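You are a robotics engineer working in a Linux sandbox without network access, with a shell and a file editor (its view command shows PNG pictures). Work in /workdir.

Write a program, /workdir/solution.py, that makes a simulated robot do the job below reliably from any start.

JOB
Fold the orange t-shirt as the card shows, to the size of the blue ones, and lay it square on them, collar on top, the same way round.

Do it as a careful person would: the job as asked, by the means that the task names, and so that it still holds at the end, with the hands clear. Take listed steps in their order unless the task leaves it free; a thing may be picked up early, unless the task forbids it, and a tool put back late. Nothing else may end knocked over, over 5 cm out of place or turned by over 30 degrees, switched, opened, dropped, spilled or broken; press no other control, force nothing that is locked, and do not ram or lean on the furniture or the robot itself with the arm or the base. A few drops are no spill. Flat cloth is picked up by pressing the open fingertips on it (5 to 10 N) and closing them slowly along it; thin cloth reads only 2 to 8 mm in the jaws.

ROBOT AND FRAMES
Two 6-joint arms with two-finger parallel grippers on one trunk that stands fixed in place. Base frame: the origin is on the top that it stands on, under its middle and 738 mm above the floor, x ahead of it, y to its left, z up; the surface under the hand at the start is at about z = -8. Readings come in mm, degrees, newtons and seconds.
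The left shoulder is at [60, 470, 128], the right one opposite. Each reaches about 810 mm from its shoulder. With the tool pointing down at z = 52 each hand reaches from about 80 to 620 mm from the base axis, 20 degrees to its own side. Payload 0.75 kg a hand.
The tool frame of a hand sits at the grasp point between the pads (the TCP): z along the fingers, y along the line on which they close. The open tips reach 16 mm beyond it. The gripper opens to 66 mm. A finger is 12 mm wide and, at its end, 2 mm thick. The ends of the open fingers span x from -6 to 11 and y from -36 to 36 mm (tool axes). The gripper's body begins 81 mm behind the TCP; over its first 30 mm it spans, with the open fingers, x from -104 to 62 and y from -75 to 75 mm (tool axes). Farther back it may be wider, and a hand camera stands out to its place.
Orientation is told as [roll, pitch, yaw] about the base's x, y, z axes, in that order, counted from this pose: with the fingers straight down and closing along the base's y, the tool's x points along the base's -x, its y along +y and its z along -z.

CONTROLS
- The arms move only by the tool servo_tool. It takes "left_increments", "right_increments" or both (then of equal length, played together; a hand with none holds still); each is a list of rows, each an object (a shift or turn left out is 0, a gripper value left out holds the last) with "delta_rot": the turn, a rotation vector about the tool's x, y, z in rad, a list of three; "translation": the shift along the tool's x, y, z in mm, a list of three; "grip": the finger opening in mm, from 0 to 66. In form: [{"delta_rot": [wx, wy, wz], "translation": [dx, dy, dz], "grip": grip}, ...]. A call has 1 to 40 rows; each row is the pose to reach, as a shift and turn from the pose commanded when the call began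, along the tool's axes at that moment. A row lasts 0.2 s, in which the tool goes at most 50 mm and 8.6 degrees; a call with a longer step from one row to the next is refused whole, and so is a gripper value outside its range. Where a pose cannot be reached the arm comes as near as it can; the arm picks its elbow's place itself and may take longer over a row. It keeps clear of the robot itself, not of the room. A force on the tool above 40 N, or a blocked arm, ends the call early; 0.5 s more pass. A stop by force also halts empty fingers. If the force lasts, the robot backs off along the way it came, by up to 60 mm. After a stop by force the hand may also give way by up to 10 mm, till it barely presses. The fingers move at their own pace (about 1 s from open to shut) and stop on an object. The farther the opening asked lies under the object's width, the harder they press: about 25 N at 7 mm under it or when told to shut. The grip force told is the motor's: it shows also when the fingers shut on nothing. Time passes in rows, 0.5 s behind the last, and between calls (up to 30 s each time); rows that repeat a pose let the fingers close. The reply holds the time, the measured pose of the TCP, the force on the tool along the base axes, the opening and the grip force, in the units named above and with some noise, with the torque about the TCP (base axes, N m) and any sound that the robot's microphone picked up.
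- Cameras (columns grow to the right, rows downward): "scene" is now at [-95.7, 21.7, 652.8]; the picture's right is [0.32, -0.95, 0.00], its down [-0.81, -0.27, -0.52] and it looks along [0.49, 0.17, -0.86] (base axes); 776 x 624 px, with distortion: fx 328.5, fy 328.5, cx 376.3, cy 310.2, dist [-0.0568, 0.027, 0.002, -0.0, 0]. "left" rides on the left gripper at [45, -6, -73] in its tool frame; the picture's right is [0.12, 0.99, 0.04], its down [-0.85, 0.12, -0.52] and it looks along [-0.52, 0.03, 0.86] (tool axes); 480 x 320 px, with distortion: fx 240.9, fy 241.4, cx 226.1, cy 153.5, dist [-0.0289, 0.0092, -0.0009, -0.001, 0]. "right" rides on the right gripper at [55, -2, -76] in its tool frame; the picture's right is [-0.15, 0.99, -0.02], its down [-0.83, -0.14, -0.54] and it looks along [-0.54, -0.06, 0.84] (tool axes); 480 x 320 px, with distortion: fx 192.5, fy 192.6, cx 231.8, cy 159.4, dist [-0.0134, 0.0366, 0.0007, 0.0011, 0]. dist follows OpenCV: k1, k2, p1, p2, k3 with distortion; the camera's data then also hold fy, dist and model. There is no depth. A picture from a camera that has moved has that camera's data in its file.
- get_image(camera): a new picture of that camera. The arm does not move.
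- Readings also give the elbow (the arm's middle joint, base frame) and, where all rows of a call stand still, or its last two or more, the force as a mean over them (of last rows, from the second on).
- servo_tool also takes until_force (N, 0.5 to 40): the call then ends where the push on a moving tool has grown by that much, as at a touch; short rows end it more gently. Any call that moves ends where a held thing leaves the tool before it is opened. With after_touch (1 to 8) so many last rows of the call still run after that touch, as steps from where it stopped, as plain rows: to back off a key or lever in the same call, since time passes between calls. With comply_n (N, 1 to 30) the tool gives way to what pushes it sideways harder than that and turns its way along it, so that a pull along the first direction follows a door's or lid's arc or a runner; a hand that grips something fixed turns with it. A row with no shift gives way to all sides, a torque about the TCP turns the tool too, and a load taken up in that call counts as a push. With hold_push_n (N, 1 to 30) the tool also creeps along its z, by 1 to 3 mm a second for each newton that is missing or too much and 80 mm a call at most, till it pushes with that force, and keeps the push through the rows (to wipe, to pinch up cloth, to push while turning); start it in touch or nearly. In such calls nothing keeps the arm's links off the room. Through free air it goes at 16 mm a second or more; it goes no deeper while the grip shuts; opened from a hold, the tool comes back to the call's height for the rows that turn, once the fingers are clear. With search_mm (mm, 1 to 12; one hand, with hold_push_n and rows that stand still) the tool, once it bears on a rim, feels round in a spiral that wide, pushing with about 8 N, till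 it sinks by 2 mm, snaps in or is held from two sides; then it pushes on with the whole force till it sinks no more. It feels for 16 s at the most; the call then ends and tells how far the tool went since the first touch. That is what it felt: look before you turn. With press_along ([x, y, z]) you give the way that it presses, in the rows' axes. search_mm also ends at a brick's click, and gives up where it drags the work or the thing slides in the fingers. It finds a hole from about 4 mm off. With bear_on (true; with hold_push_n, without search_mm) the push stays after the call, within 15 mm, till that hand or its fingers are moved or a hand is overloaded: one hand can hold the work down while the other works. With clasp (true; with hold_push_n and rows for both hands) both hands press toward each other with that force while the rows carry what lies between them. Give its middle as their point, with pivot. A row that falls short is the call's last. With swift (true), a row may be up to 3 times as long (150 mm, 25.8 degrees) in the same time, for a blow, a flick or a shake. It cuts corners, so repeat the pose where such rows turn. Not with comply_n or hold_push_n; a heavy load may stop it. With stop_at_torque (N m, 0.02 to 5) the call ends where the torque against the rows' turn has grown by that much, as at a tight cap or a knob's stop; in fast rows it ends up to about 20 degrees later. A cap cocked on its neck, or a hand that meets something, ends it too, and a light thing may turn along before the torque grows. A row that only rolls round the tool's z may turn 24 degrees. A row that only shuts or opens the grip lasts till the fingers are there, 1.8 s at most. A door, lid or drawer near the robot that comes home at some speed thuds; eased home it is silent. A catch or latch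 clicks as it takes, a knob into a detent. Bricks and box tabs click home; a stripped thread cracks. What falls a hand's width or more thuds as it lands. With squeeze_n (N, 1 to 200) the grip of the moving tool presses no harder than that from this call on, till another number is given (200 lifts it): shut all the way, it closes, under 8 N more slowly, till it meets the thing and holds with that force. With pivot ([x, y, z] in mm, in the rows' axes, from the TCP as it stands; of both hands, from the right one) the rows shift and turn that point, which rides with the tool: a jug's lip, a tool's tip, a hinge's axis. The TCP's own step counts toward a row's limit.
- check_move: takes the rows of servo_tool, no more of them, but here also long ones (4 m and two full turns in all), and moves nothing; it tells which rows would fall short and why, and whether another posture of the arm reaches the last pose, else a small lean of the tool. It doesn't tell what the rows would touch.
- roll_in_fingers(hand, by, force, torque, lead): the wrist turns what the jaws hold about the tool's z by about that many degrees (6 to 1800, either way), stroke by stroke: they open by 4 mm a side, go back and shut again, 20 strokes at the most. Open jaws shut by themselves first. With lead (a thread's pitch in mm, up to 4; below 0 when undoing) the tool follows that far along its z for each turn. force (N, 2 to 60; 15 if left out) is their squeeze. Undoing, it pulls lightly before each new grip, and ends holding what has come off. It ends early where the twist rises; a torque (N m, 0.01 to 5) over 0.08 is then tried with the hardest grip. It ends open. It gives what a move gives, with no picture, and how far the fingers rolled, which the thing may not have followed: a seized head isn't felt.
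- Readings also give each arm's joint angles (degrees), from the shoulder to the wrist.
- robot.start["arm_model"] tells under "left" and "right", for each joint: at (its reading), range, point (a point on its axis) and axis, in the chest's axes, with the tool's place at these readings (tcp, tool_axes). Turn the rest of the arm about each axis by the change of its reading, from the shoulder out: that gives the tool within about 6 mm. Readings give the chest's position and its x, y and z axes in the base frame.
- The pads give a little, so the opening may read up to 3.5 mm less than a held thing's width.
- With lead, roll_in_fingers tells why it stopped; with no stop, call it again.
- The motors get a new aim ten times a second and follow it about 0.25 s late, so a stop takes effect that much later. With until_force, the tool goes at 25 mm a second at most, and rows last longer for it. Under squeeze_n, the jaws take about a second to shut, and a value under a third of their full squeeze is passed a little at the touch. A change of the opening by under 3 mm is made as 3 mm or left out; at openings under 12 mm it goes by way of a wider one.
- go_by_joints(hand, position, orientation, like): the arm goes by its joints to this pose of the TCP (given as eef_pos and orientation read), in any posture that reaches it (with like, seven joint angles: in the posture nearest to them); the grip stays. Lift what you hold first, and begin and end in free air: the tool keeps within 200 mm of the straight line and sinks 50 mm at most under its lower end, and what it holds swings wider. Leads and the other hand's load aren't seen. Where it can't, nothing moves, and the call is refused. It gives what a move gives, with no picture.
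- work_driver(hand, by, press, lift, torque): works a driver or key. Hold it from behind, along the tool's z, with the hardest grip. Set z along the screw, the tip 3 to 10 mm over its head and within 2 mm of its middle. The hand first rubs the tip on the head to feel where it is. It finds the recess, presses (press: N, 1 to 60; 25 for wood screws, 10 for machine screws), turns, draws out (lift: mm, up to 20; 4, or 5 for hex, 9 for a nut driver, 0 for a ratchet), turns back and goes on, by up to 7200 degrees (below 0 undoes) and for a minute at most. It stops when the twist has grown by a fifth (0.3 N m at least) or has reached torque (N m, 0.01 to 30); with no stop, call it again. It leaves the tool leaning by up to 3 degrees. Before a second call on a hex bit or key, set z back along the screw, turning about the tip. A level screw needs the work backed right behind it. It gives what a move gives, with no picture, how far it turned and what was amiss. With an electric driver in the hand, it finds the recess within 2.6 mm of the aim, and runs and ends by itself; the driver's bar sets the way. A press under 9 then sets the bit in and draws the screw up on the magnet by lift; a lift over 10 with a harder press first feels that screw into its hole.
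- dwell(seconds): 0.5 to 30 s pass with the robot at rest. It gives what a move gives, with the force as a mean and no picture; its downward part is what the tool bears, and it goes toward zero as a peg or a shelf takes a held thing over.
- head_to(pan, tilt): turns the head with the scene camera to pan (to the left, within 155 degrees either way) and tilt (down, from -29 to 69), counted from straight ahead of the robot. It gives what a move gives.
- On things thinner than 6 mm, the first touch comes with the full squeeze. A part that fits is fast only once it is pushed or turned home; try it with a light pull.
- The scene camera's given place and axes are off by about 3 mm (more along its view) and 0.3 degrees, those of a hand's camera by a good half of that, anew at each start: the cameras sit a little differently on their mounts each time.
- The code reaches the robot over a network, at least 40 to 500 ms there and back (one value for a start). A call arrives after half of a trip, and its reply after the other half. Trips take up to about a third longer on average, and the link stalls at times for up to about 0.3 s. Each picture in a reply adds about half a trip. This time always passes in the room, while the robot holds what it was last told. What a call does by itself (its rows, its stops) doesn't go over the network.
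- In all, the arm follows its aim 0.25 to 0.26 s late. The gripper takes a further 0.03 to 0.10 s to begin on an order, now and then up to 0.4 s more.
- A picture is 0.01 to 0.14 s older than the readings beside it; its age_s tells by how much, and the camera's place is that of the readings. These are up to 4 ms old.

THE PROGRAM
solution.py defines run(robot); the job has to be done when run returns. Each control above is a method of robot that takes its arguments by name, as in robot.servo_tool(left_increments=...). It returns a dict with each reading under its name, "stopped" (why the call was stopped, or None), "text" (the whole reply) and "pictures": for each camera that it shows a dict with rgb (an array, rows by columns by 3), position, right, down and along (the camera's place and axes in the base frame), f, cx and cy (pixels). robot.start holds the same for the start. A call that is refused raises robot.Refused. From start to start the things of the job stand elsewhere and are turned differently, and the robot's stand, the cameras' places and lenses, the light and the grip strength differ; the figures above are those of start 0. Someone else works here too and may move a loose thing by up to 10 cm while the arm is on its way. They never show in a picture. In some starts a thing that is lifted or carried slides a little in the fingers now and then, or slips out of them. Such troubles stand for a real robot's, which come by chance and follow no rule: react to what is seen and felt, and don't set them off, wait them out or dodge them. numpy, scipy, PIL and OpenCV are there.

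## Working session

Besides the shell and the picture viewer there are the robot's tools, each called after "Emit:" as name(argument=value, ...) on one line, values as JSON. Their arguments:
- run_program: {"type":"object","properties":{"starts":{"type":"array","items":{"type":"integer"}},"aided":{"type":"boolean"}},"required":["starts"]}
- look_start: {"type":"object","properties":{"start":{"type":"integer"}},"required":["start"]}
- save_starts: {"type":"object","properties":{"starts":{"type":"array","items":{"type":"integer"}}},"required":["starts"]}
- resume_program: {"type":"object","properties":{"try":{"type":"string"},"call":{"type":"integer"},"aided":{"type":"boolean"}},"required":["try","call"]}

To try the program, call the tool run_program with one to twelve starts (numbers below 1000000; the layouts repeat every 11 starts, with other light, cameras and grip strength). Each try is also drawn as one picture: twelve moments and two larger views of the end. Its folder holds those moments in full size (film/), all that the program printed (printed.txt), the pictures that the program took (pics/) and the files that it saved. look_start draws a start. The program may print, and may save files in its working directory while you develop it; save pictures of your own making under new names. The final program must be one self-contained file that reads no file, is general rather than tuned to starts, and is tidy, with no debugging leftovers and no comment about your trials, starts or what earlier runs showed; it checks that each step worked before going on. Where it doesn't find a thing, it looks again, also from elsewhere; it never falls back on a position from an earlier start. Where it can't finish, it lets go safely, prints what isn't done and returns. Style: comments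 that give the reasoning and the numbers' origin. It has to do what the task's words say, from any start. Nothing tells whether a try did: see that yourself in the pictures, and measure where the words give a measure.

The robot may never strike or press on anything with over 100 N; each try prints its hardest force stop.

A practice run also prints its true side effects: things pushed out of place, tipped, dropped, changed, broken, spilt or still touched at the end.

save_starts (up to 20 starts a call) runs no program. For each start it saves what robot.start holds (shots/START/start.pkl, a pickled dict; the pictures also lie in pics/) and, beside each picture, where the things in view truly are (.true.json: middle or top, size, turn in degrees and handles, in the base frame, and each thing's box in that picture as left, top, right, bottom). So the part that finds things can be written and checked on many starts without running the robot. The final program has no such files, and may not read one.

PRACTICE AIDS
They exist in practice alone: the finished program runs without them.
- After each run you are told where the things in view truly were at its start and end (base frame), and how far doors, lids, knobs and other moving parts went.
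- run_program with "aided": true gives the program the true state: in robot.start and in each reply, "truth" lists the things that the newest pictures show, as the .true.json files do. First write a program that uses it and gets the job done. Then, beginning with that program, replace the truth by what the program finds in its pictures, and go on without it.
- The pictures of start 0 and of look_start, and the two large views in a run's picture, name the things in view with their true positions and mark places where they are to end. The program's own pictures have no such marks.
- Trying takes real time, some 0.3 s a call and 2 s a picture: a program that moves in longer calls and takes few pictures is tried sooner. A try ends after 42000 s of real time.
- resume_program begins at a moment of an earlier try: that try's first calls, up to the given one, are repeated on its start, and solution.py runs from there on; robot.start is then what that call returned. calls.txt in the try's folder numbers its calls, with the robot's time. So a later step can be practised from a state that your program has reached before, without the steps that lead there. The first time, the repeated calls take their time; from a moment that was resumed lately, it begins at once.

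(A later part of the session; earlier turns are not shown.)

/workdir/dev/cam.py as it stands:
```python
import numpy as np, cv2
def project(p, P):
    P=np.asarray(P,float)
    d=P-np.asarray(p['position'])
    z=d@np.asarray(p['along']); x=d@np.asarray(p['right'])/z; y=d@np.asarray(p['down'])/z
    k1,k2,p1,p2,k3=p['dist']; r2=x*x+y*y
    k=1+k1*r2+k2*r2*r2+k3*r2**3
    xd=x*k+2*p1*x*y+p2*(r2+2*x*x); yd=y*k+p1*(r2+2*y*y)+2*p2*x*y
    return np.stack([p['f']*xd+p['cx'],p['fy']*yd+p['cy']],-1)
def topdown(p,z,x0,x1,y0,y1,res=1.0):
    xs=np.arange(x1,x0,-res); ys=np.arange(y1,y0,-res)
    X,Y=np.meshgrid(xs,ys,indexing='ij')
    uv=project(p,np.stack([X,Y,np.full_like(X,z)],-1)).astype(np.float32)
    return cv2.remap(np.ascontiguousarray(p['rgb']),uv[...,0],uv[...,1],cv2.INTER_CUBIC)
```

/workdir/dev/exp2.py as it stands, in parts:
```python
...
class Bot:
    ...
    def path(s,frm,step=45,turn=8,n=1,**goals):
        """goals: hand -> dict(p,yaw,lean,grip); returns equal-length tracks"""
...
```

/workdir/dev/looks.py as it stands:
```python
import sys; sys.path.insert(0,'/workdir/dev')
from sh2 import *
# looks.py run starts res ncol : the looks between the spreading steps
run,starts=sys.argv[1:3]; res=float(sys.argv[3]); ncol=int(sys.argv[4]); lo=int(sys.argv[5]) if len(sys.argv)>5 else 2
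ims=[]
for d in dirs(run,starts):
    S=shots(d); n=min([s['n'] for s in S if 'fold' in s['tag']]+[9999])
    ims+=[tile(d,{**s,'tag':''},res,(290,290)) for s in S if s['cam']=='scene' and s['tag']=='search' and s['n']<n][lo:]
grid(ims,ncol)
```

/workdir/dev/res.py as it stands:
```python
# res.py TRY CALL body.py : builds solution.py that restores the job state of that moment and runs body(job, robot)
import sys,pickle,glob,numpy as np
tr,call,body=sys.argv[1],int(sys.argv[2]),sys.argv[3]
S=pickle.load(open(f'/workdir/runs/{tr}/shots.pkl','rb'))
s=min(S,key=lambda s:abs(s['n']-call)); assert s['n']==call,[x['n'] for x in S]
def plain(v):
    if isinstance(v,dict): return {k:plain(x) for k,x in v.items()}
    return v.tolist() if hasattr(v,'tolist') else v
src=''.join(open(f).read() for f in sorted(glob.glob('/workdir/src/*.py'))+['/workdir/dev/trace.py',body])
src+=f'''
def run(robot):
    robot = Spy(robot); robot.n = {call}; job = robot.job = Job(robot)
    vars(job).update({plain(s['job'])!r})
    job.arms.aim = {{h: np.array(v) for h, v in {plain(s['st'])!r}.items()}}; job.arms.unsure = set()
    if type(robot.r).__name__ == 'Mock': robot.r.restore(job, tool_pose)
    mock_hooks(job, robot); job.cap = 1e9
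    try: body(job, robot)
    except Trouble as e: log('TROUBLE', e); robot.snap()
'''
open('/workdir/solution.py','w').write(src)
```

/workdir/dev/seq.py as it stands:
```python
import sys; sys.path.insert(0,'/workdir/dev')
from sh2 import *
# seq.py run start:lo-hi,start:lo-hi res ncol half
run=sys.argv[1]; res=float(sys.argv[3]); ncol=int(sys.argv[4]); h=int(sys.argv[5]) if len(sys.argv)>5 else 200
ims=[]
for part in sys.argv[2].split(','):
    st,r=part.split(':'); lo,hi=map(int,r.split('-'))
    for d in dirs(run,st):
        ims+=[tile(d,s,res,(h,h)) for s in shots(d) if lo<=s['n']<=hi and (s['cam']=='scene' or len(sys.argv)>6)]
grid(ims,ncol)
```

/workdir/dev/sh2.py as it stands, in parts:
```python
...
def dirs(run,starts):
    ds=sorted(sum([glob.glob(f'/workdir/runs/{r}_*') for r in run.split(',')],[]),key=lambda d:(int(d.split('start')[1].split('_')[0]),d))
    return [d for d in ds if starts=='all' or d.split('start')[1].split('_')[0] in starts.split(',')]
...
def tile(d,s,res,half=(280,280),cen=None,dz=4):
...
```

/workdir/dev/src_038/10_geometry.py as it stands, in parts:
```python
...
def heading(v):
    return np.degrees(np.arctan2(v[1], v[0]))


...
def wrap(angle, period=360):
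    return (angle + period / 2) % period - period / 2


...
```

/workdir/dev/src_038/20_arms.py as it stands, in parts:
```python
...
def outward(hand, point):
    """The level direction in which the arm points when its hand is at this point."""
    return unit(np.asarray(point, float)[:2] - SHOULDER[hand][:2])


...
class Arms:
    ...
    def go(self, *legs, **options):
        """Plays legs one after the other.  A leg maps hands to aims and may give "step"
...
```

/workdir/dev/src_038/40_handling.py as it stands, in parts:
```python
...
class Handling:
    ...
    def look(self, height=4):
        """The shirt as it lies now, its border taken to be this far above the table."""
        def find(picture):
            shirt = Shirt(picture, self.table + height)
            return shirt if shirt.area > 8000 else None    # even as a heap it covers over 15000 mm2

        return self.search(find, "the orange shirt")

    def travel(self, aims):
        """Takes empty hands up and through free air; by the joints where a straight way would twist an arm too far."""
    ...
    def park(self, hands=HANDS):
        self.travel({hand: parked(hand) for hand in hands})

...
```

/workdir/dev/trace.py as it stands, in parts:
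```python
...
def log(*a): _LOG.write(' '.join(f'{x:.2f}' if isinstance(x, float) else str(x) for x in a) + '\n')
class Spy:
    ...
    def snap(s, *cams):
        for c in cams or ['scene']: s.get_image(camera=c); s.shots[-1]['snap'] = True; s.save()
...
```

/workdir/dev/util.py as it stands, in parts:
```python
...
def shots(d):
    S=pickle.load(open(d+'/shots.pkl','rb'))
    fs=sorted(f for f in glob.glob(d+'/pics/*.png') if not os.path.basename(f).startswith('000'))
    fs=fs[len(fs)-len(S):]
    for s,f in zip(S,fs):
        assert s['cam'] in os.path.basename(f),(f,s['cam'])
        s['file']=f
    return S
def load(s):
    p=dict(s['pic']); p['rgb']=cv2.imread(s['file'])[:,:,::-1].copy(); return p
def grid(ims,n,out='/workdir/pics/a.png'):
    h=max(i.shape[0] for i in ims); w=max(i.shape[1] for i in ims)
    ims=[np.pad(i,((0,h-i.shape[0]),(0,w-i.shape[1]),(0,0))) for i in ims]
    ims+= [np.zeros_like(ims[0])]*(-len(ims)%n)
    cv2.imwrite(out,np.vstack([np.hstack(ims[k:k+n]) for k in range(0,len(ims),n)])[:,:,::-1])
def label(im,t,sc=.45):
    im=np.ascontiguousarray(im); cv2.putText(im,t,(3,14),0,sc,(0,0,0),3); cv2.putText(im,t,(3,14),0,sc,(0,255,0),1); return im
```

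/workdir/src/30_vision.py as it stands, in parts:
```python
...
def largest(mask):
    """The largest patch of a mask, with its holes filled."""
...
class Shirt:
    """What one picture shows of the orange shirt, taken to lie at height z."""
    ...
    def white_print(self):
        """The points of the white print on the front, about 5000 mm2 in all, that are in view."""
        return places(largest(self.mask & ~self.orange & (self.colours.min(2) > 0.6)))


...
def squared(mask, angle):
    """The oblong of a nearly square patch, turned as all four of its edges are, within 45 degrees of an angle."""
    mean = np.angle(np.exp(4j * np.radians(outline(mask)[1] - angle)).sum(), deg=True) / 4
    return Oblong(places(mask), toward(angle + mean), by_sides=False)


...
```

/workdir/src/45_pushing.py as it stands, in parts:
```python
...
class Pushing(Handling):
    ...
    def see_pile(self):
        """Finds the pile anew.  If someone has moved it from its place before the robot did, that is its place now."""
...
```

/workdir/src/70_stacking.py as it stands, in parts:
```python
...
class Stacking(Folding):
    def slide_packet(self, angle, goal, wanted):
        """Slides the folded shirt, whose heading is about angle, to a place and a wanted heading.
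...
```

View /workdir/pics/a.png

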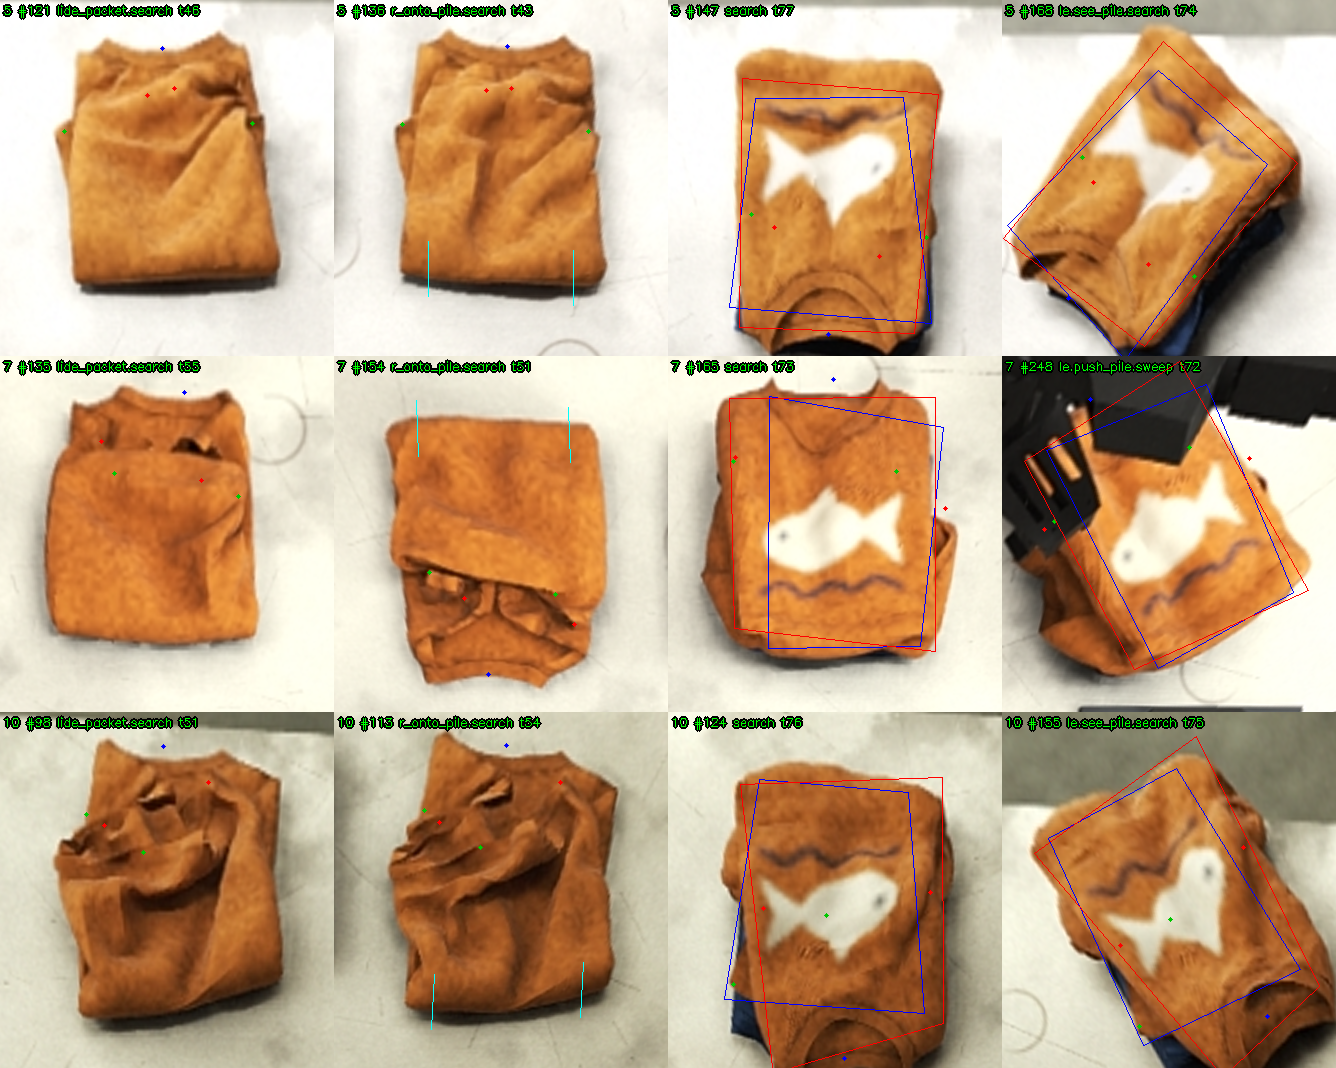

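```bash
cd /workdir && sed -i "s/s\['tag'\]=='search' and s\['n'\]<n/s['tag']=='spread_out.search'/" dev/looks.py; rm pics/a.png; python3 dev/looks.py 039 0,1,2,4,6,7,8 3.0 8
```

```text
(no output)
```

View /workdir/pics/a.png

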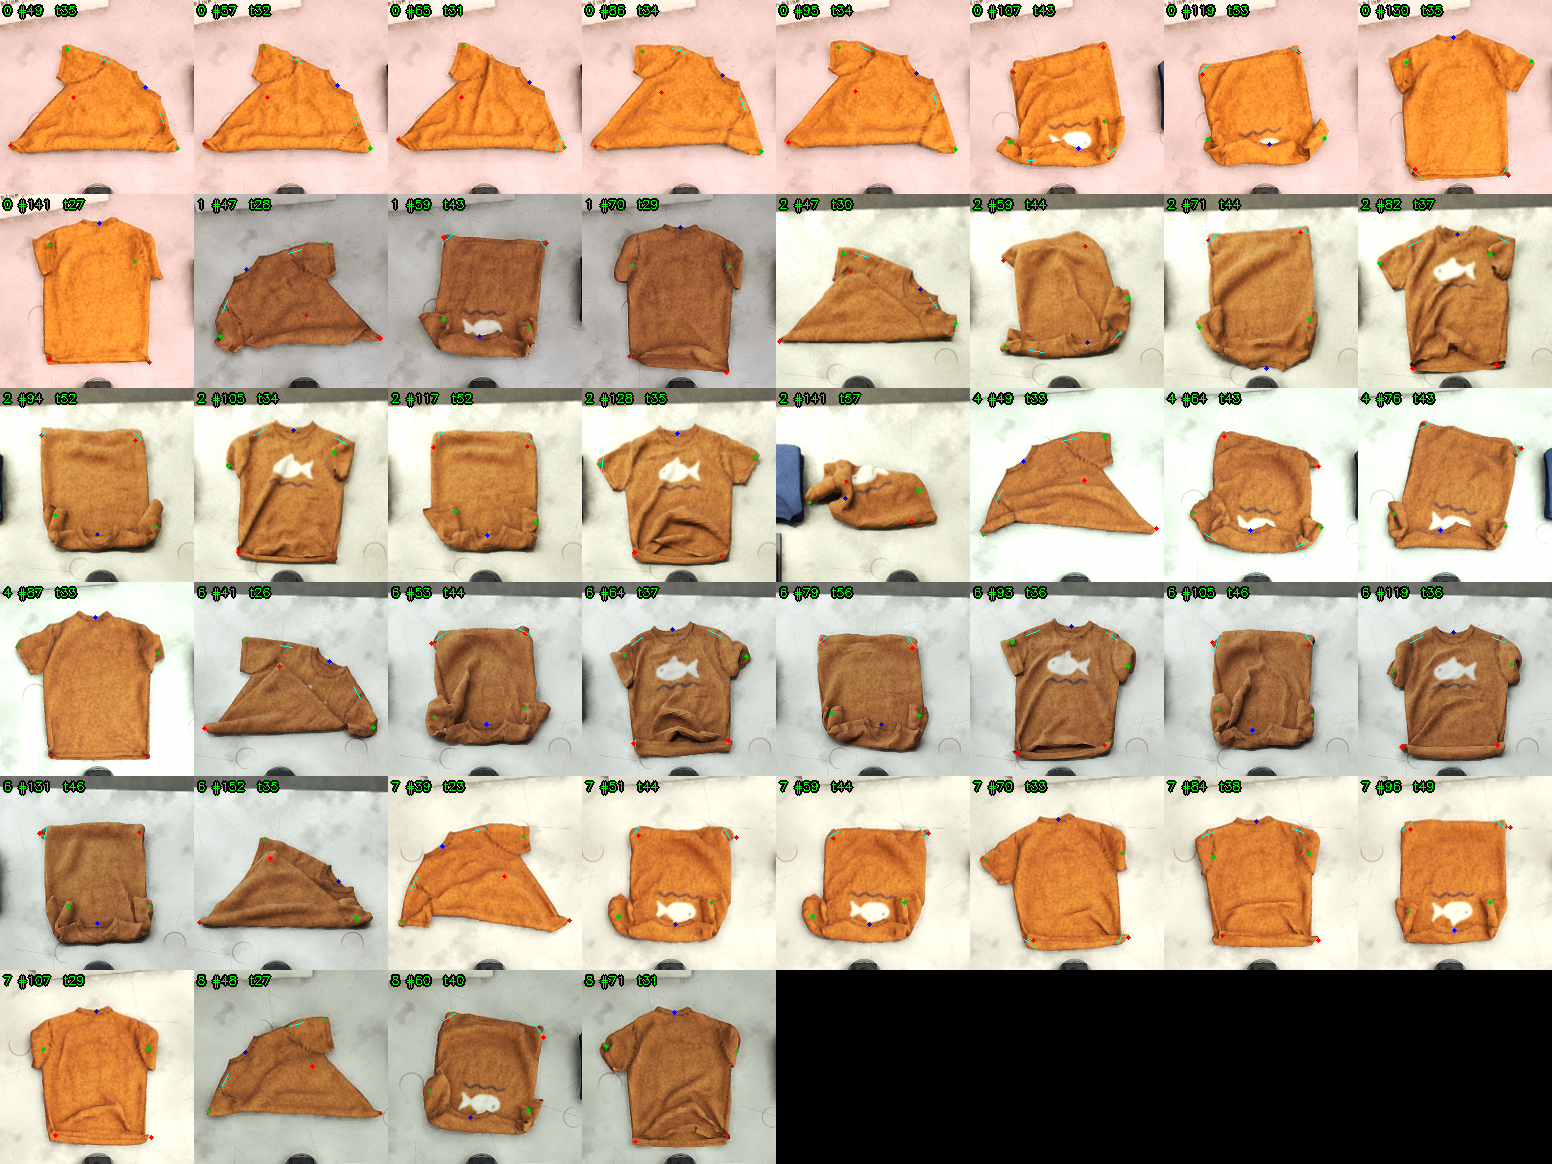

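```bash
cd /workdir && cat dev/util.py | head -30; grep -h "lay_by_shoulders.hang.pinch\|hang.pinch.hover\|note" runs/039_start0/log.txt | sed -n '4,24p' | sed 's/ r=[0-9]* servo [a-z_.]*//' | cut -c1-190; python3 - <<'EOF'
import sys; sys.path.insert(0,'/workdir/dev')
from sh2 import *
ims=[]
for d in dirs('039','1,2,6,8'):
    for s in [s for s in shots(d) if s['cam']=='scene' and ('lay_by_shoulders' in s['tag'] or 'lay_by_hem' in s['tag'])][:4]:
        p=load(s); ims.append(label(cv2.resize(p['rgb'],None,fx=.33,fy=.33,interpolation=cv2.INTER_AREA),d[-2:]+f" {s['n']} "+s['tag'][-16:],.4))
grid(ims,6)
EOF
```

```text
import pickle,glob,cv2,numpy as np,json,sys,os
sys.path.insert(0,'/workdir/dev')
from cam import *
from scipy.spatial.transform import Rotation as Rot
np.set_printoptions(precision=1,suppress=True,linewidth=200)
DOWN=np.diag([-1.,1.,-1.])
def rpy(r=0,p=0,y=0): return Rot.from_euler('xyz',[r,p,y],degrees=True).as_matrix()@DOWN
def shots(d):
    S=pickle.load(open(d+'/shots.pkl','rb'))
    fs=sorted(f for f in glob.glob(d+'/pics/*.png') if not os.path.basename(f).startswith('000'))
    fs=fs[len(fs)-len(S):]
    for s,f in zip(S,fs):
        assert s['cam'] in os.path.basename(f),(f,s['cam'])
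        s['file']=f
    return S
def load(s):
    p=dict(s['pic']); p['rgb']=cv2.imread(s['file'])[:,:,::-1].copy(); return p
def grid(ims,n,out='/workdir/pics/a.png'):
    h=max(i.shape[0] for i in ims); w=max(i.shape[1] for i in ims)
    ims=[np.pad(i,((0,h-i.shape[0]),(0,w-i.shape[1]),(0,0))) for i in ims]
    ims+= [np.zeros_like(ims[0])]*(-len(ims)%n)
    cv2.imwrite(out,np.vstack([np.hstack(ims[k:k+n]) for k in range(0,len(ims),n)])[:,:,::-1])
def label(im,t,sc=.45):
    im=np.ascontiguousarray(im); cv2.putText(im,t,(3,14),0,sc,(0,0,0),3); cv2.putText(im,t,(3,14),0,sc,(0,255,0),1); return im
50 t=90.5 | l [ 260.8 -187.9 21.1 -72. 10.2 -29.5 39.7] g0 F[ 0 -2 5] | r [428.6 -19.3 20.5 -7. 15.4 -2.3 38.9] g0 F[0 0 4]
   note [-5. -6.] [ 257.7 -191. ]
   note [3. 2.] [429.4 -16.1]
53 t=94.1 | l [ 249. -196.3 2.2 -72.3 9.4 -29. 0. ] g0 F[-2 6 1] | r [428.5 -15.2 -2.1 -6.5 15.1 -3.3 3.5] g25 F[-6 -8 -3]
58 t=105.5 | l [ 247.3 -191.9 19.6 -69.4 11.7 -28.6 41. ] g0 F[ 1 -6 3] | r [426.7 -16.1 19.4 -11.6 15.1 -3.5 41.3] g0 F[1 2 4]
   note [-2.  3.] [ 245.8 -194.7]
   note [ 3. -1.] [428.6 -14.6]
61 t=109.0 | l [ 237.3 -192.2 1.8 -69.8 10.6 -28.8 0. ] g20 F[-2 4 0] | r [428.3 -18.4 -1.7 -11.4 14.9 -4.5 3.8] g25 F[-7 -8 -3]
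   note [-4.  3.] [ 177.3 -221.1]
   note [-6.  8.] [230.1  62. ]
   note [-1.  2.] [ 246.4 -131.6]
87 t=163.4 | l [ 296.9 -169.4 20.8 -66.9 12.3 -28.7 38.9] g0 F[0 0 5] | r [457.6 13.8 14.9 44.7 10.7 10.6 41.6] g0 F[-10 -12 1]
   note [-1.  0.] [ 295.2 -172.3]
   note [-4.  5.] [458.2  17.8]
90 t=167.0 | l [ 286.3 -174. 1.3 -67.6 11.8 -28.3 0. ] g20 F[-1 -1 -1] | r [447.7 25.8 -5.7 44.9 11.4 11.5 2.4] g25 F[13 18 1]
96 t=178.6 | l [463.9 44.8 22.7 -21. 8.3 -3.9 40. ] g0 F[ 1 -1 4] | r [ 314. -169.5 22.7 111. -0.4 -0.4 40.2] g0 F[1 1 4]
   note [-9. -3.] [465.9  44.4]
   note [-5.  5.] [ 315.1 -168.6]
99 t=182.3 | l [449.7 42. -1.1 -20.9 6.1 -1.3 3.5] g25 F[-3 1 -5] | r [ 307.4 -166.7 4.8 111.3 -1.3 -1.5 3.2] g25 F[ 2 2 -7]
108 t=201.3 | l [129.1 97.2 27.9 -8.1 -0. 0.5 41.3] g0 F[ 1 -1 4] | r [ 147.6 -145.3 23.7 48.6 -0.1 -0.6 40.2] g0 F[1 1 4]
   note [-5.  8.] [129.1  95.1]
```

View /workdir/pics/a.png

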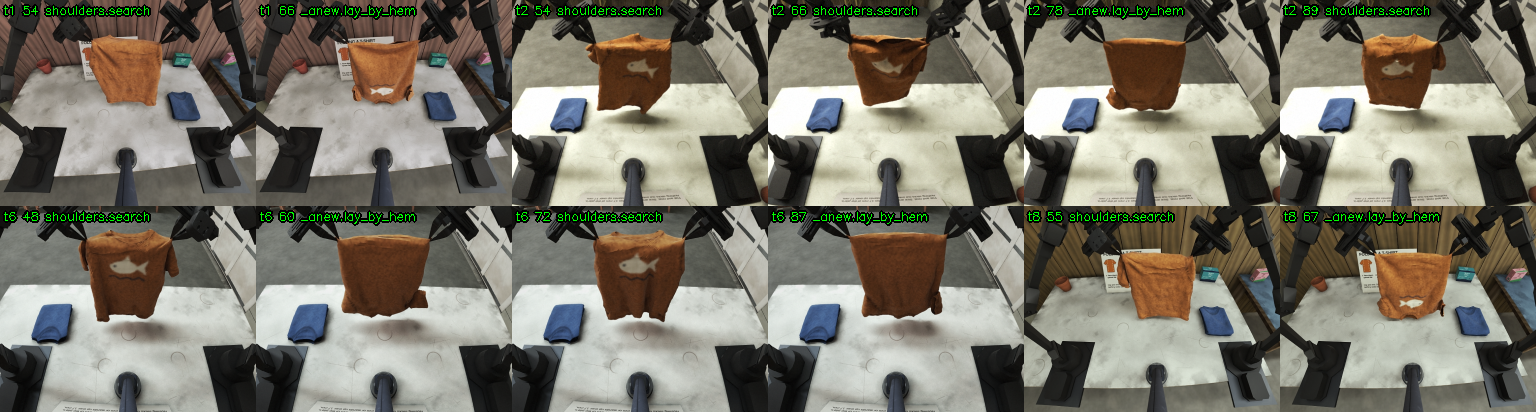

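```bash
cd /workdir && python3 - <<'EOF'
import sys; sys.path.insert(0,'/workdir/dev')
from sh2 import *
ims=[]
for d in dirs('039','0,1,4,5,7,8,9,10'):
    S=[s for s in shots(d) if s['cam']=='scene']
    L=[s for s in S if 'fold_left' in s['tag']][:1]+[s for s in S if 'fold_right' in s['tag']][:1]+[s for s in S if 'fold_hem' in s['tag']][:1]
    for s in L: ims.append(tile(d,{**s,'tag':''},1.9,(250,240),(290,0)))
    ims+=[np.zeros_like(ims[-1])]*(3-len(L))
grid(ims,6)
EOF
for s in 0 4 5; do grep -A4 "get_i .*lay_by_hem" runs/039_start$s/log.txt | grep -v "park\|let_go" | sed 's/ r=[0-9]* [a-z_]* [a-z_.]*//; s/, /,/g; s/ B .*//' | cut -c1-190; done
```

```text
126 t=None [[339,-145,433],[344,135,425],[350,163,92],[368,-194,93],[334,-2,18]] open 0.14 top 442.0
127 t=233.8 | l [122.7 142.5 5.5 32.9 0. 0.1 3. ] g25 F[ 1 -2 5] | r [ 122.7 -142.6 2.8 -44.6 -0.1 -0.2 1.9] g25 F[0 2 4]
STEP hem
--
137 t=None [[331,-159,425],[338,140,436],[383,100,81],[297,-153,107],[344,-39,33]] open 0.12 top 444.0
138 t=254.1 | l [123.8 140.3 4.9 -38.1 0. 0.2 2.7] g25 F[ 0 -2 5] | r [ 122.4 -141.4 0.5 49.8 0.2 -0.3 3. ] g25 F[0 2 5]
STEP hem
83 t=None [[349,-152,427],[349,151,434],[391,198,101],[326,-192,101],[351,8,26]] open 0.14 top 444.0
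84 t=149.1 | l [122.4 144.4 10. 42.4 0.1 0.5 2.2] g20 F[ 1 -1 5] | r [ 122.9 -144.2 8.8 124.6 0. -0.2 2.2] g19 F[1 2 5]
STEP hem
56 t=None [[340,-139,408],[337,144,438],[326,161,96],[352,-185,111],[380,-22,41]] open 0.14 top 449.0
57 t=101.7 | l [121.4 138.2 4. 80.8 0. 0.1 2.6] g16 F[ 0 -3 4] | r [ 122.6 -138.8 0.6 210.5 0. 0.4 3.6] g17 F[1 4 4]
STEP hem
--
68 t=None [[333,-151,425],[327,156,435],[335,177,107],[311,-170,119],[335,-9,49]] open 0.12 top 451.0
69 t=126.2 | l [122.2 138.5 7.5 -47.4 0.2 -0.8 2.3] g18 F[ 0 -2 5] | r [ 123.5 -136.1 5.9 50.6 0.4 0.7 3.4] g17 F[0 3 4]
```

View /workdir/pics/a.png

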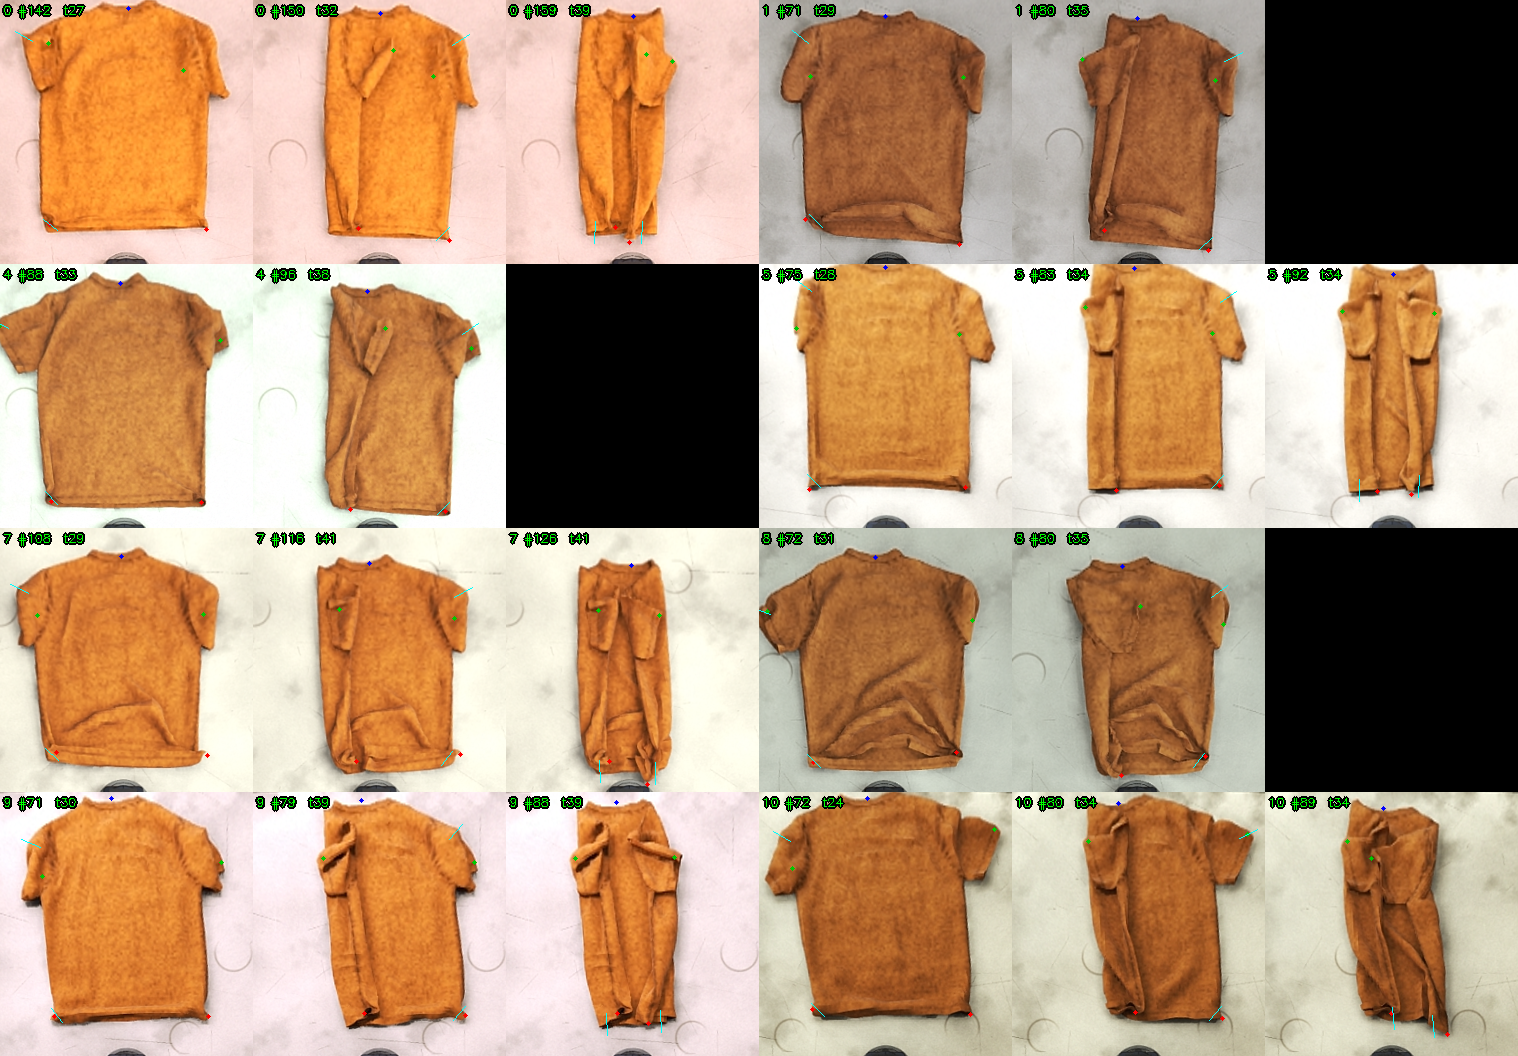

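```bash
cd /workdir && for s in 0 5 9; do grep -A1 "fold_hem_up.pinch" runs/039_start$s/log.txt | grep -v "get_i\|^--\|TROUBLE" | sed 's/ r=[0-9]* [a-z_]* [a-z_.]*//; s/, /,/g; s/ B .*//; s/(the readings are from after the stop//' | cut -c1-260 | head -11; done; grep -B4 -A0 "TEXT" runs/039_start10/log.txt | grep -v get_i | sed 's/ r=[0-9]* [a-z_]* [a-z_.]*//' | cut -c1-330 | grep -B3 "passed its"
```

```text
160 t=296.5 | l [ 99. 77.6 29.2 -107.9 -5.2 -31.7 42.9] g0 F[ 2 -1 5] | r [101.9 -25.4 24.7 102.1 -2. 31.8 42.9] g0 F[1 0 4]
   note [ 4. 12.] [98.9 75.6]
   note [-7. -2.] [ 99.4 -24.4]
163 t=298.3 | l [ 97.5 84.2 4. -108.1 -6.2 -31.1 38.9] g0 F[2 0 2] | r [100.1 -21.4 -3.9 102.3 -2.8 30.1 21.6] g1 F[1 6 0]
   TEXT ['stopped in row 5 (left hand): the force on the tool passed its limit at 49 N ); the commanded pose is now the measured one']
170 t=310.5 | l [ 90. 83.6 30.5 -109.7 -6.1 -31.3 41. ] g0 F[1 0 4] | r [ 94.1 -24.4 26.9 101. -1.2 31.6 41. ] g0 F[0 2 4]
   note [ 5. 12.] [90.9 83. ]
   note [-5. -5.] [ 92.2 -21.9]
173 t=312.2 | l [ 89.1 91.5 4.9 -111.1 -6.6 -31.1 34.3] g0 F[ 0 -1 1] | r [ 93.3 -20.7 -3.2 101.5 -3.7 30.6 21.3] g1 F[2 8 0]
   TEXT ['stopped in row 5 (left hand): the force on the tool passed its limit at 52 N ); the commanded pose is now the measured one']
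180 t=324.5 | l [ 89.8 84.2 30.1 -109.7 -5.8 -31.4 41.6] g0 F[ 0 -2 4] | r [ 91.3 -24.6 27.2 101.3 -1.1 31.8 42.7] g0 F[-1 2 3]
93 t=170.5 | l [109.4 60.5 29.6 -90.7 4.7 -23.5 42.9] g0 F[ 0 -2 4] | r [118.3 -60.4 26.5 104.9 -3.2 31.9 42.1] g0 F[0 3 4]
   note [-6. -3.] [110.   59.9]
   note [-6.  2.] [118.7 -58.2]
96 t=172.3 | l [100.7 57.1 -2.3 -92.7 4.3 -24.2 32. ] g1 F[0 3 2] | r [121.6 -52. -5.6 104.2 -3. 29.7 14.3] g0 F[2 3 0]
   TEXT ['stopped in row 6 (left hand): the force on the tool passed its limit at 54 N ); the commanded pose is now the measured one']
103 t=184.5 | l [ 97.4 62.4 26.1 -89.8 4.8 -23.2 42.9] g0 F[ 0 -2 6] | r [110.2 -50.5 25.3 105.7 -3.6 31.8 41.1] g0 F[1 2 5]
   note [-6. -4.] [99.  59.4]
   note [-8.  2.] [113.7 -49.5]
106 t=186.2 | l [ 91.4 55.8 -2. -91.2 5. -23.9 35.4] g0 F[0 2 1] | r [115.4 -43.4 -5. 104.7 -3.3 29.7 21.1] g0 F[ 2 8 -4]
   TEXT ['stopped in row 5 (left hand): the force on the tool passed its limit at 56 N ); the commanded pose is now the measured one']
113 t=198.1 | l [ 90.6 65.7 27.9 -104.3 -3.2 -31.6 42.6] g0 F[ 0 -1 6] | r [106.7 -43.6 25.3 106.5 -4.2 31.8 42.9] g0 F[1 2 4]
89 t=199.4 | l [ 99.8 56.1 35.9 -102.8 -2.3 -31.9 41.5] g0 F[ 0 -2 4] | r [105.5 -56. 33.7 92.5 3.9 23.5 40.8] g0 F[1 1 4]
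   note [11. 18.] [99.2 54.4]
   note [  8. -10.] [104.8 -55.1]
92 t=202.8 | l [ 103.2 68.1 -0. -104.7 -4.1 -28.6 17.2] g0 F[-1 1 0] | r [107.7 -57.3 3.6 95.4 2.8 25.5 4.4] g4 F[1 9 1]
   TEXT ['stopped in row 8 (left hand): the force on the tool passed its limit at 40 N ); the commanded pose is now the measured one']
99 t=217.3 | l [ 94.8 55.1 33.8 -88.5 5.7 -23.3 41.5] g0 F[ 0 -2 4] | r [ 99.8 -61.8 34.2 106.4 -4.2 31.7 41.5] g0 F[1 1 5]
   note [14. 16.] [95.1 53.8]
   note [  8. -12.] [ 99.9 -58.9]
102 t=220.5 | l [102.1 66.9 -1.3 -90.5 4.8 -24.5 15. ] g0 F[2 2 2] | r [ 99.4 -67.8 4.6 107.4 -5.7 30.8 32. ] g0 F[2 3 0]
   TEXT ['stopped in row 6 (right hand): the force on the tool passed its limit at 49 N ); the commanded pose is now the measured one']
109 t=235.1 | l [ 85. 60.7 34.2 -103.4 -2.4 -31.5 41.1] g0 F[ 0 -2 5] | r [ 87.7 -59.5 34.8 91.9 4. 23.5 41.5] g0 F[0 2 4]
   note [-2.  0.] [382.  40.]
   note [-4. 20.] [165.1 210.2]
51 t=94.7 | l [378.8 42.2 2.1 24.3 -0.7 1. 32.1] g0 F[-4 6 -3] | r [168.5 220.8 3.5 97.5 -4.2 33.5 40.5] g2 F[ 4 16 0]
   TEXT ['stopped in row 4 (right hand): the force on the tool passed its limit at 40 N (the readings are from after the stop); the commanded pose is now the measured one']
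```

```bash
cd /workdir && cat > dev/b11.py <<'EOF'
def twist(self, robot, hand, angle, path, turn, z=6):
    packet = squared(self.look(14).mask, angle)
    log('slide', packet.middle, heading(packet.along), packet.width, packet.length)
    pts = np.array([packet.middle, *path], float)
    from scipy.interpolate import interp1d
    f = interp1d(np.linspace(0, 1, len(pts)), pts, kind='quadratic' if len(pts) > 2 else 'linear', axis=0)
    arm = heading(outward(hand, f(.5)))
    yaw = arm + wrap(heading(packet.along) + 90 + turn / 2 - arm, 180) - turn / 2
    aim = lambda s, z: {hand: np.array([*f(s), self.floor[hand] + z, yaw + s * turn, 0, 0, 66]), 'step': 30}
    self.travel({hand: aim(0, 115)[hand]})
    self.arms.go(*[aim(s, z) for s in np.linspace(0, .5, 4)]); robot.snap()
    self.arms.go(*[aim(s, z) for s in np.linspace(.5, 1, 4)[1:]], aim(1, 80))
    self.park()
def body(self, robot):
    self.see_pile()
    twist(self, robot, 'right', 0, [(400, -150), (270, -190)], -180)
    packet = squared(self.look(14).mask, 180)
    log('slide', packet.middle, heading(packet.along), packet.width, packet.length)
    self.slide_packet(180, np.array([320, -100]), 90)
    self.slide_packet(90, np.array([400, 0]), 0)
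    packet = squared(self.look(14).mask, 0)
    log('slide', packet.middle, heading(packet.along), packet.width, packet.length)
EOF
python3 dev/res.py 015_start6 105 dev/b11.py; cat dev/last.sh
```

```text
#!/bin/sh
# last.sh res ncol half [all] : log + pictures of the newest run
cd /workdir; d=$(ls -d runs/0* runs/1* 2>/dev/null | sort | tail -1); r=$(basename $d | cut -c1-3); s=$(basename $d | sed 's/.*start//'); echo $d
grep -v "park\|get_i\|stops so far: [0-9]*, the hardest at [0-9]* N'\]" $d/log.txt | cut -c1-185; python3 dev/seq.py $r $s:0-999 $@
```

Emit:
resume_program(try="015_start6", call=105, aided=true)

```text
start 6: the program ran to its end; ended at 224 s after 15 calls; force stops 0; side effects: none; picture: runs/040_start6/film.png
truly, at the start (base frame, mm): orange t-shirt middle [270.0, 3.0, 24.0], its own corners (two of the hem, then the upper outer ends) [[277.0, 54.0, -3.0], [289.0, -11.0, -4.0], [312.0, -75.0, -3.0], [217.0, 57.0, -3.0]], the middle of its top edge [270.0, -54.0, 17.0], 20% lying open; folded blue t-shirt middle [293.0, 385.0, 25.0]; folded blue t-shirt middle [287.0, 390.0, 5.0]
truly, at the end (base frame, mm): orange t-shirt middle [392.0, -9.0, 7.0], its own corners (two of the hem, then the upper outer ends) [[500.0, -30.0, 13.0], [476.0, 39.0, 4.0], [424.0, 57.0, 5.0], [414.0, 23.0, 14.0]], the middle of its top edge [496.0, 14.0, -3.0], 25% lying open; folded blue t-shirt middle [293.0, 385.0, 25.0]; folded blue t-shirt middle [287.0, 390.0, 5.0]
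```

```bash
cd /workdir && sh dev/last.sh 1.1 4 160 | grep -v "park\|travel" | cut -c1-200
```

```text
runs/040_start6
pile [298.5 392.7] -176.49 179.52 212.74
slide [340.1  -9. ] -2.88 181.32 209.26
109 t=192.0 r=53 servo body.twist | r [ 393.5 -139.5 1.5 -1.3 -0.1 0.4 64.5] g0 F[ 8 11 9]
111 t=195.9 r=110 servo body.twist | r [ 265.4 -195.6 63.7 -92.8 -1.3 -1.5 64.5] g0 F[ 0 0 -6]
slide [ 275.9 -201.5] -175.48 181.78 210.16
slide [ 275.9 -201.5] -175.43 181.78 210.22 -> [ 320 -100] 90
115 t=207.0 r=179 servo body.slide_packet | l [ 384.8 -62.2 45.9 -152.2 -15.2 -25. 58.8] g0 F[ 3 -3 -5] | r [ 251. -139.6 62.7 27.2 22.5 10.1 59.9] g0 F[ 0 0 -6]
slide [ 314.  -116.5] 97.71 176.05 206.50 -> [400   0] 0
118 t=219.5 r=242 servo body.slide_packet | l [ 467.4 35.7 49.8 -154.5 -13. -22.5 58.8] g0 F[ 20 -15 -1] | r [330.1 -35. 52.7 25. 22.4 8.6 59.9] g0 F[ 0 0 -7]
slide [393.7 -12.6] 4.11 174.63 205.79
```

View /workdir/pics/a.png

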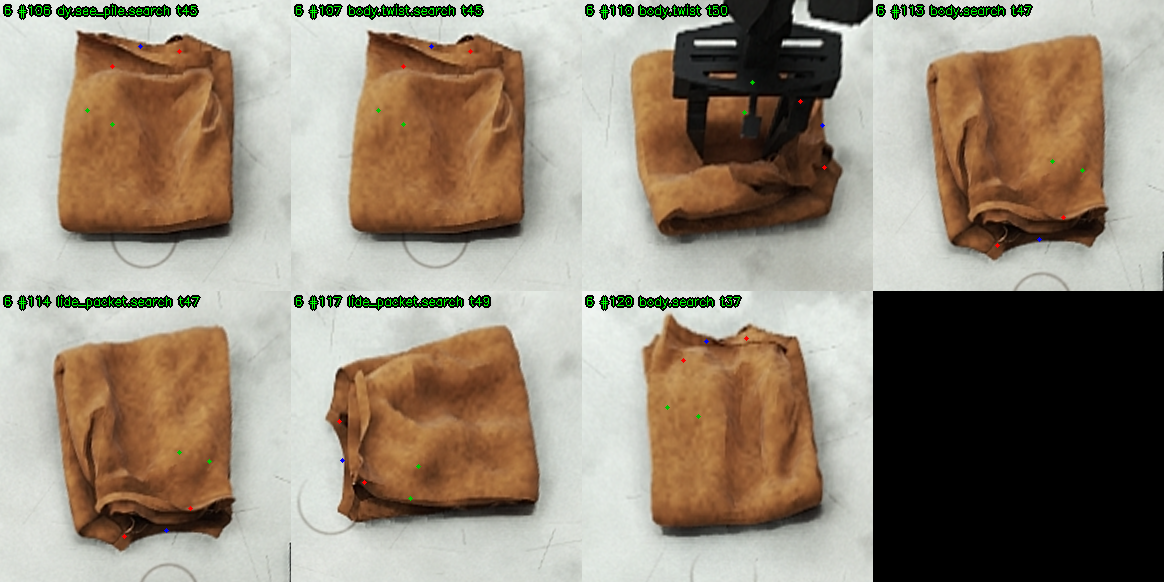

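```bash
cd /workdir && cat > dev/ld.py <<'EOF'
import sys; sys.path.insert(0,'/workdir/dev')
from sh2 import *
exec(''.join(open(f).read() for f in sorted(glob.glob('/workdir/src/*.py'))))
def log(*a): print(*[round(float(x),1) if isinstance(x,(float,np.floating)) else x for x in a])
EOF
python3 - <<'EOF'
exec(open('/workdir/dev/ld.py').read())
def wp(sh):
    c=np.median(sh.colours[sh.mask&sh.orange][::7],0)
    return largest(sh.mask&(sh.colours[...,2]>2.2*c[2])&(sh.colours[...,1]>1.1*c[1])&(sh.colours[...,2]>0.5*sh.colours[...,0])).sum()
for d in dirs('039','all'):
    o=[]
    for s in shots(d):
        if s['cam']!='scene': continue
        if 'lay_by_' in s['tag']: sh=Shirt(load(s),s['z']+200); o.append(f"{'H' if 'hem' in s['tag'] else 'S'}{s['n']}:{len(sh.white_print())}/{wp(sh)}")
        if s['tag']=='spread_out.search': sh=Shirt(load(s),s['z']+4); o.append(f"{len(sh.white_print())}/{wp(sh)}")
    print(d[-2:],*o)
EOF
```

```text
t0 0/0 0/0 0/0 0/0 0/0 0/0 0/0 S102:0/0 3410/3622 S114:0/22 801/900 H126:3209/3653 0/0 H137:5080/5514 0/0
t1 0/0 0/0 0/0 S54:0/0 4058/3977 H66:4044/3753 0/0
t2 0/0 0/0 0/0 S54:0/13346 0/0 S66:0/12724 0/0 H78:0/0 5410/5444 S89:75/14096 0/0 H101:0/0 5451/5457 S112:0/13772 0/0 H124:0/0 5793/5767 0/0
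t3 0/0 0/0 S36:0/0 0/0 0/0 0/0 0/0 H117:0/4452 0/0
t4 0/0 0/0 0/0 S57:0/0 2538/2651 S71:0/0 3204/3305 H83:3746/4257 0/0
t5 0/74 0/0 0/0 H56:0/3498 0/0 H68:0/5168 0/0
t6 0/0 0/0 24/28 S48:0/15333 0/0 H60:0/0 5686/5752 S72:0/17763 0/0 H87:0/0 5579/5572 S100:17/16036 0/0 H113:0/0 5519/5581 S126:0/16190 0/0 0/0
t7 0/0 0/0 0/0 S46:0/0 5151/5505 5146/5481 H66:4412/5193 0/0 H78:5520/6557 0/0 S91:0/0 5523/5892 H103:4019/4729 0/0
t8 0/0 0/0 0/0 S55:0/0 5116/5131 H67:4150/4170 0/0
t9 0/0 0/0 0/0 H55:0/4207 0/0 H66:0/4147 0/0
10 0/0 0/0 0/0 0/0 H65:0/4705 0/0
11 0/0 0/0 S36:0/0 0/0 S50:0/0 0/0 H64:1971/3551 0/0 H78:0/0 3315/3654 3279/3629 3265/3631 0/0 0/0 H140:0/0 0/0
```

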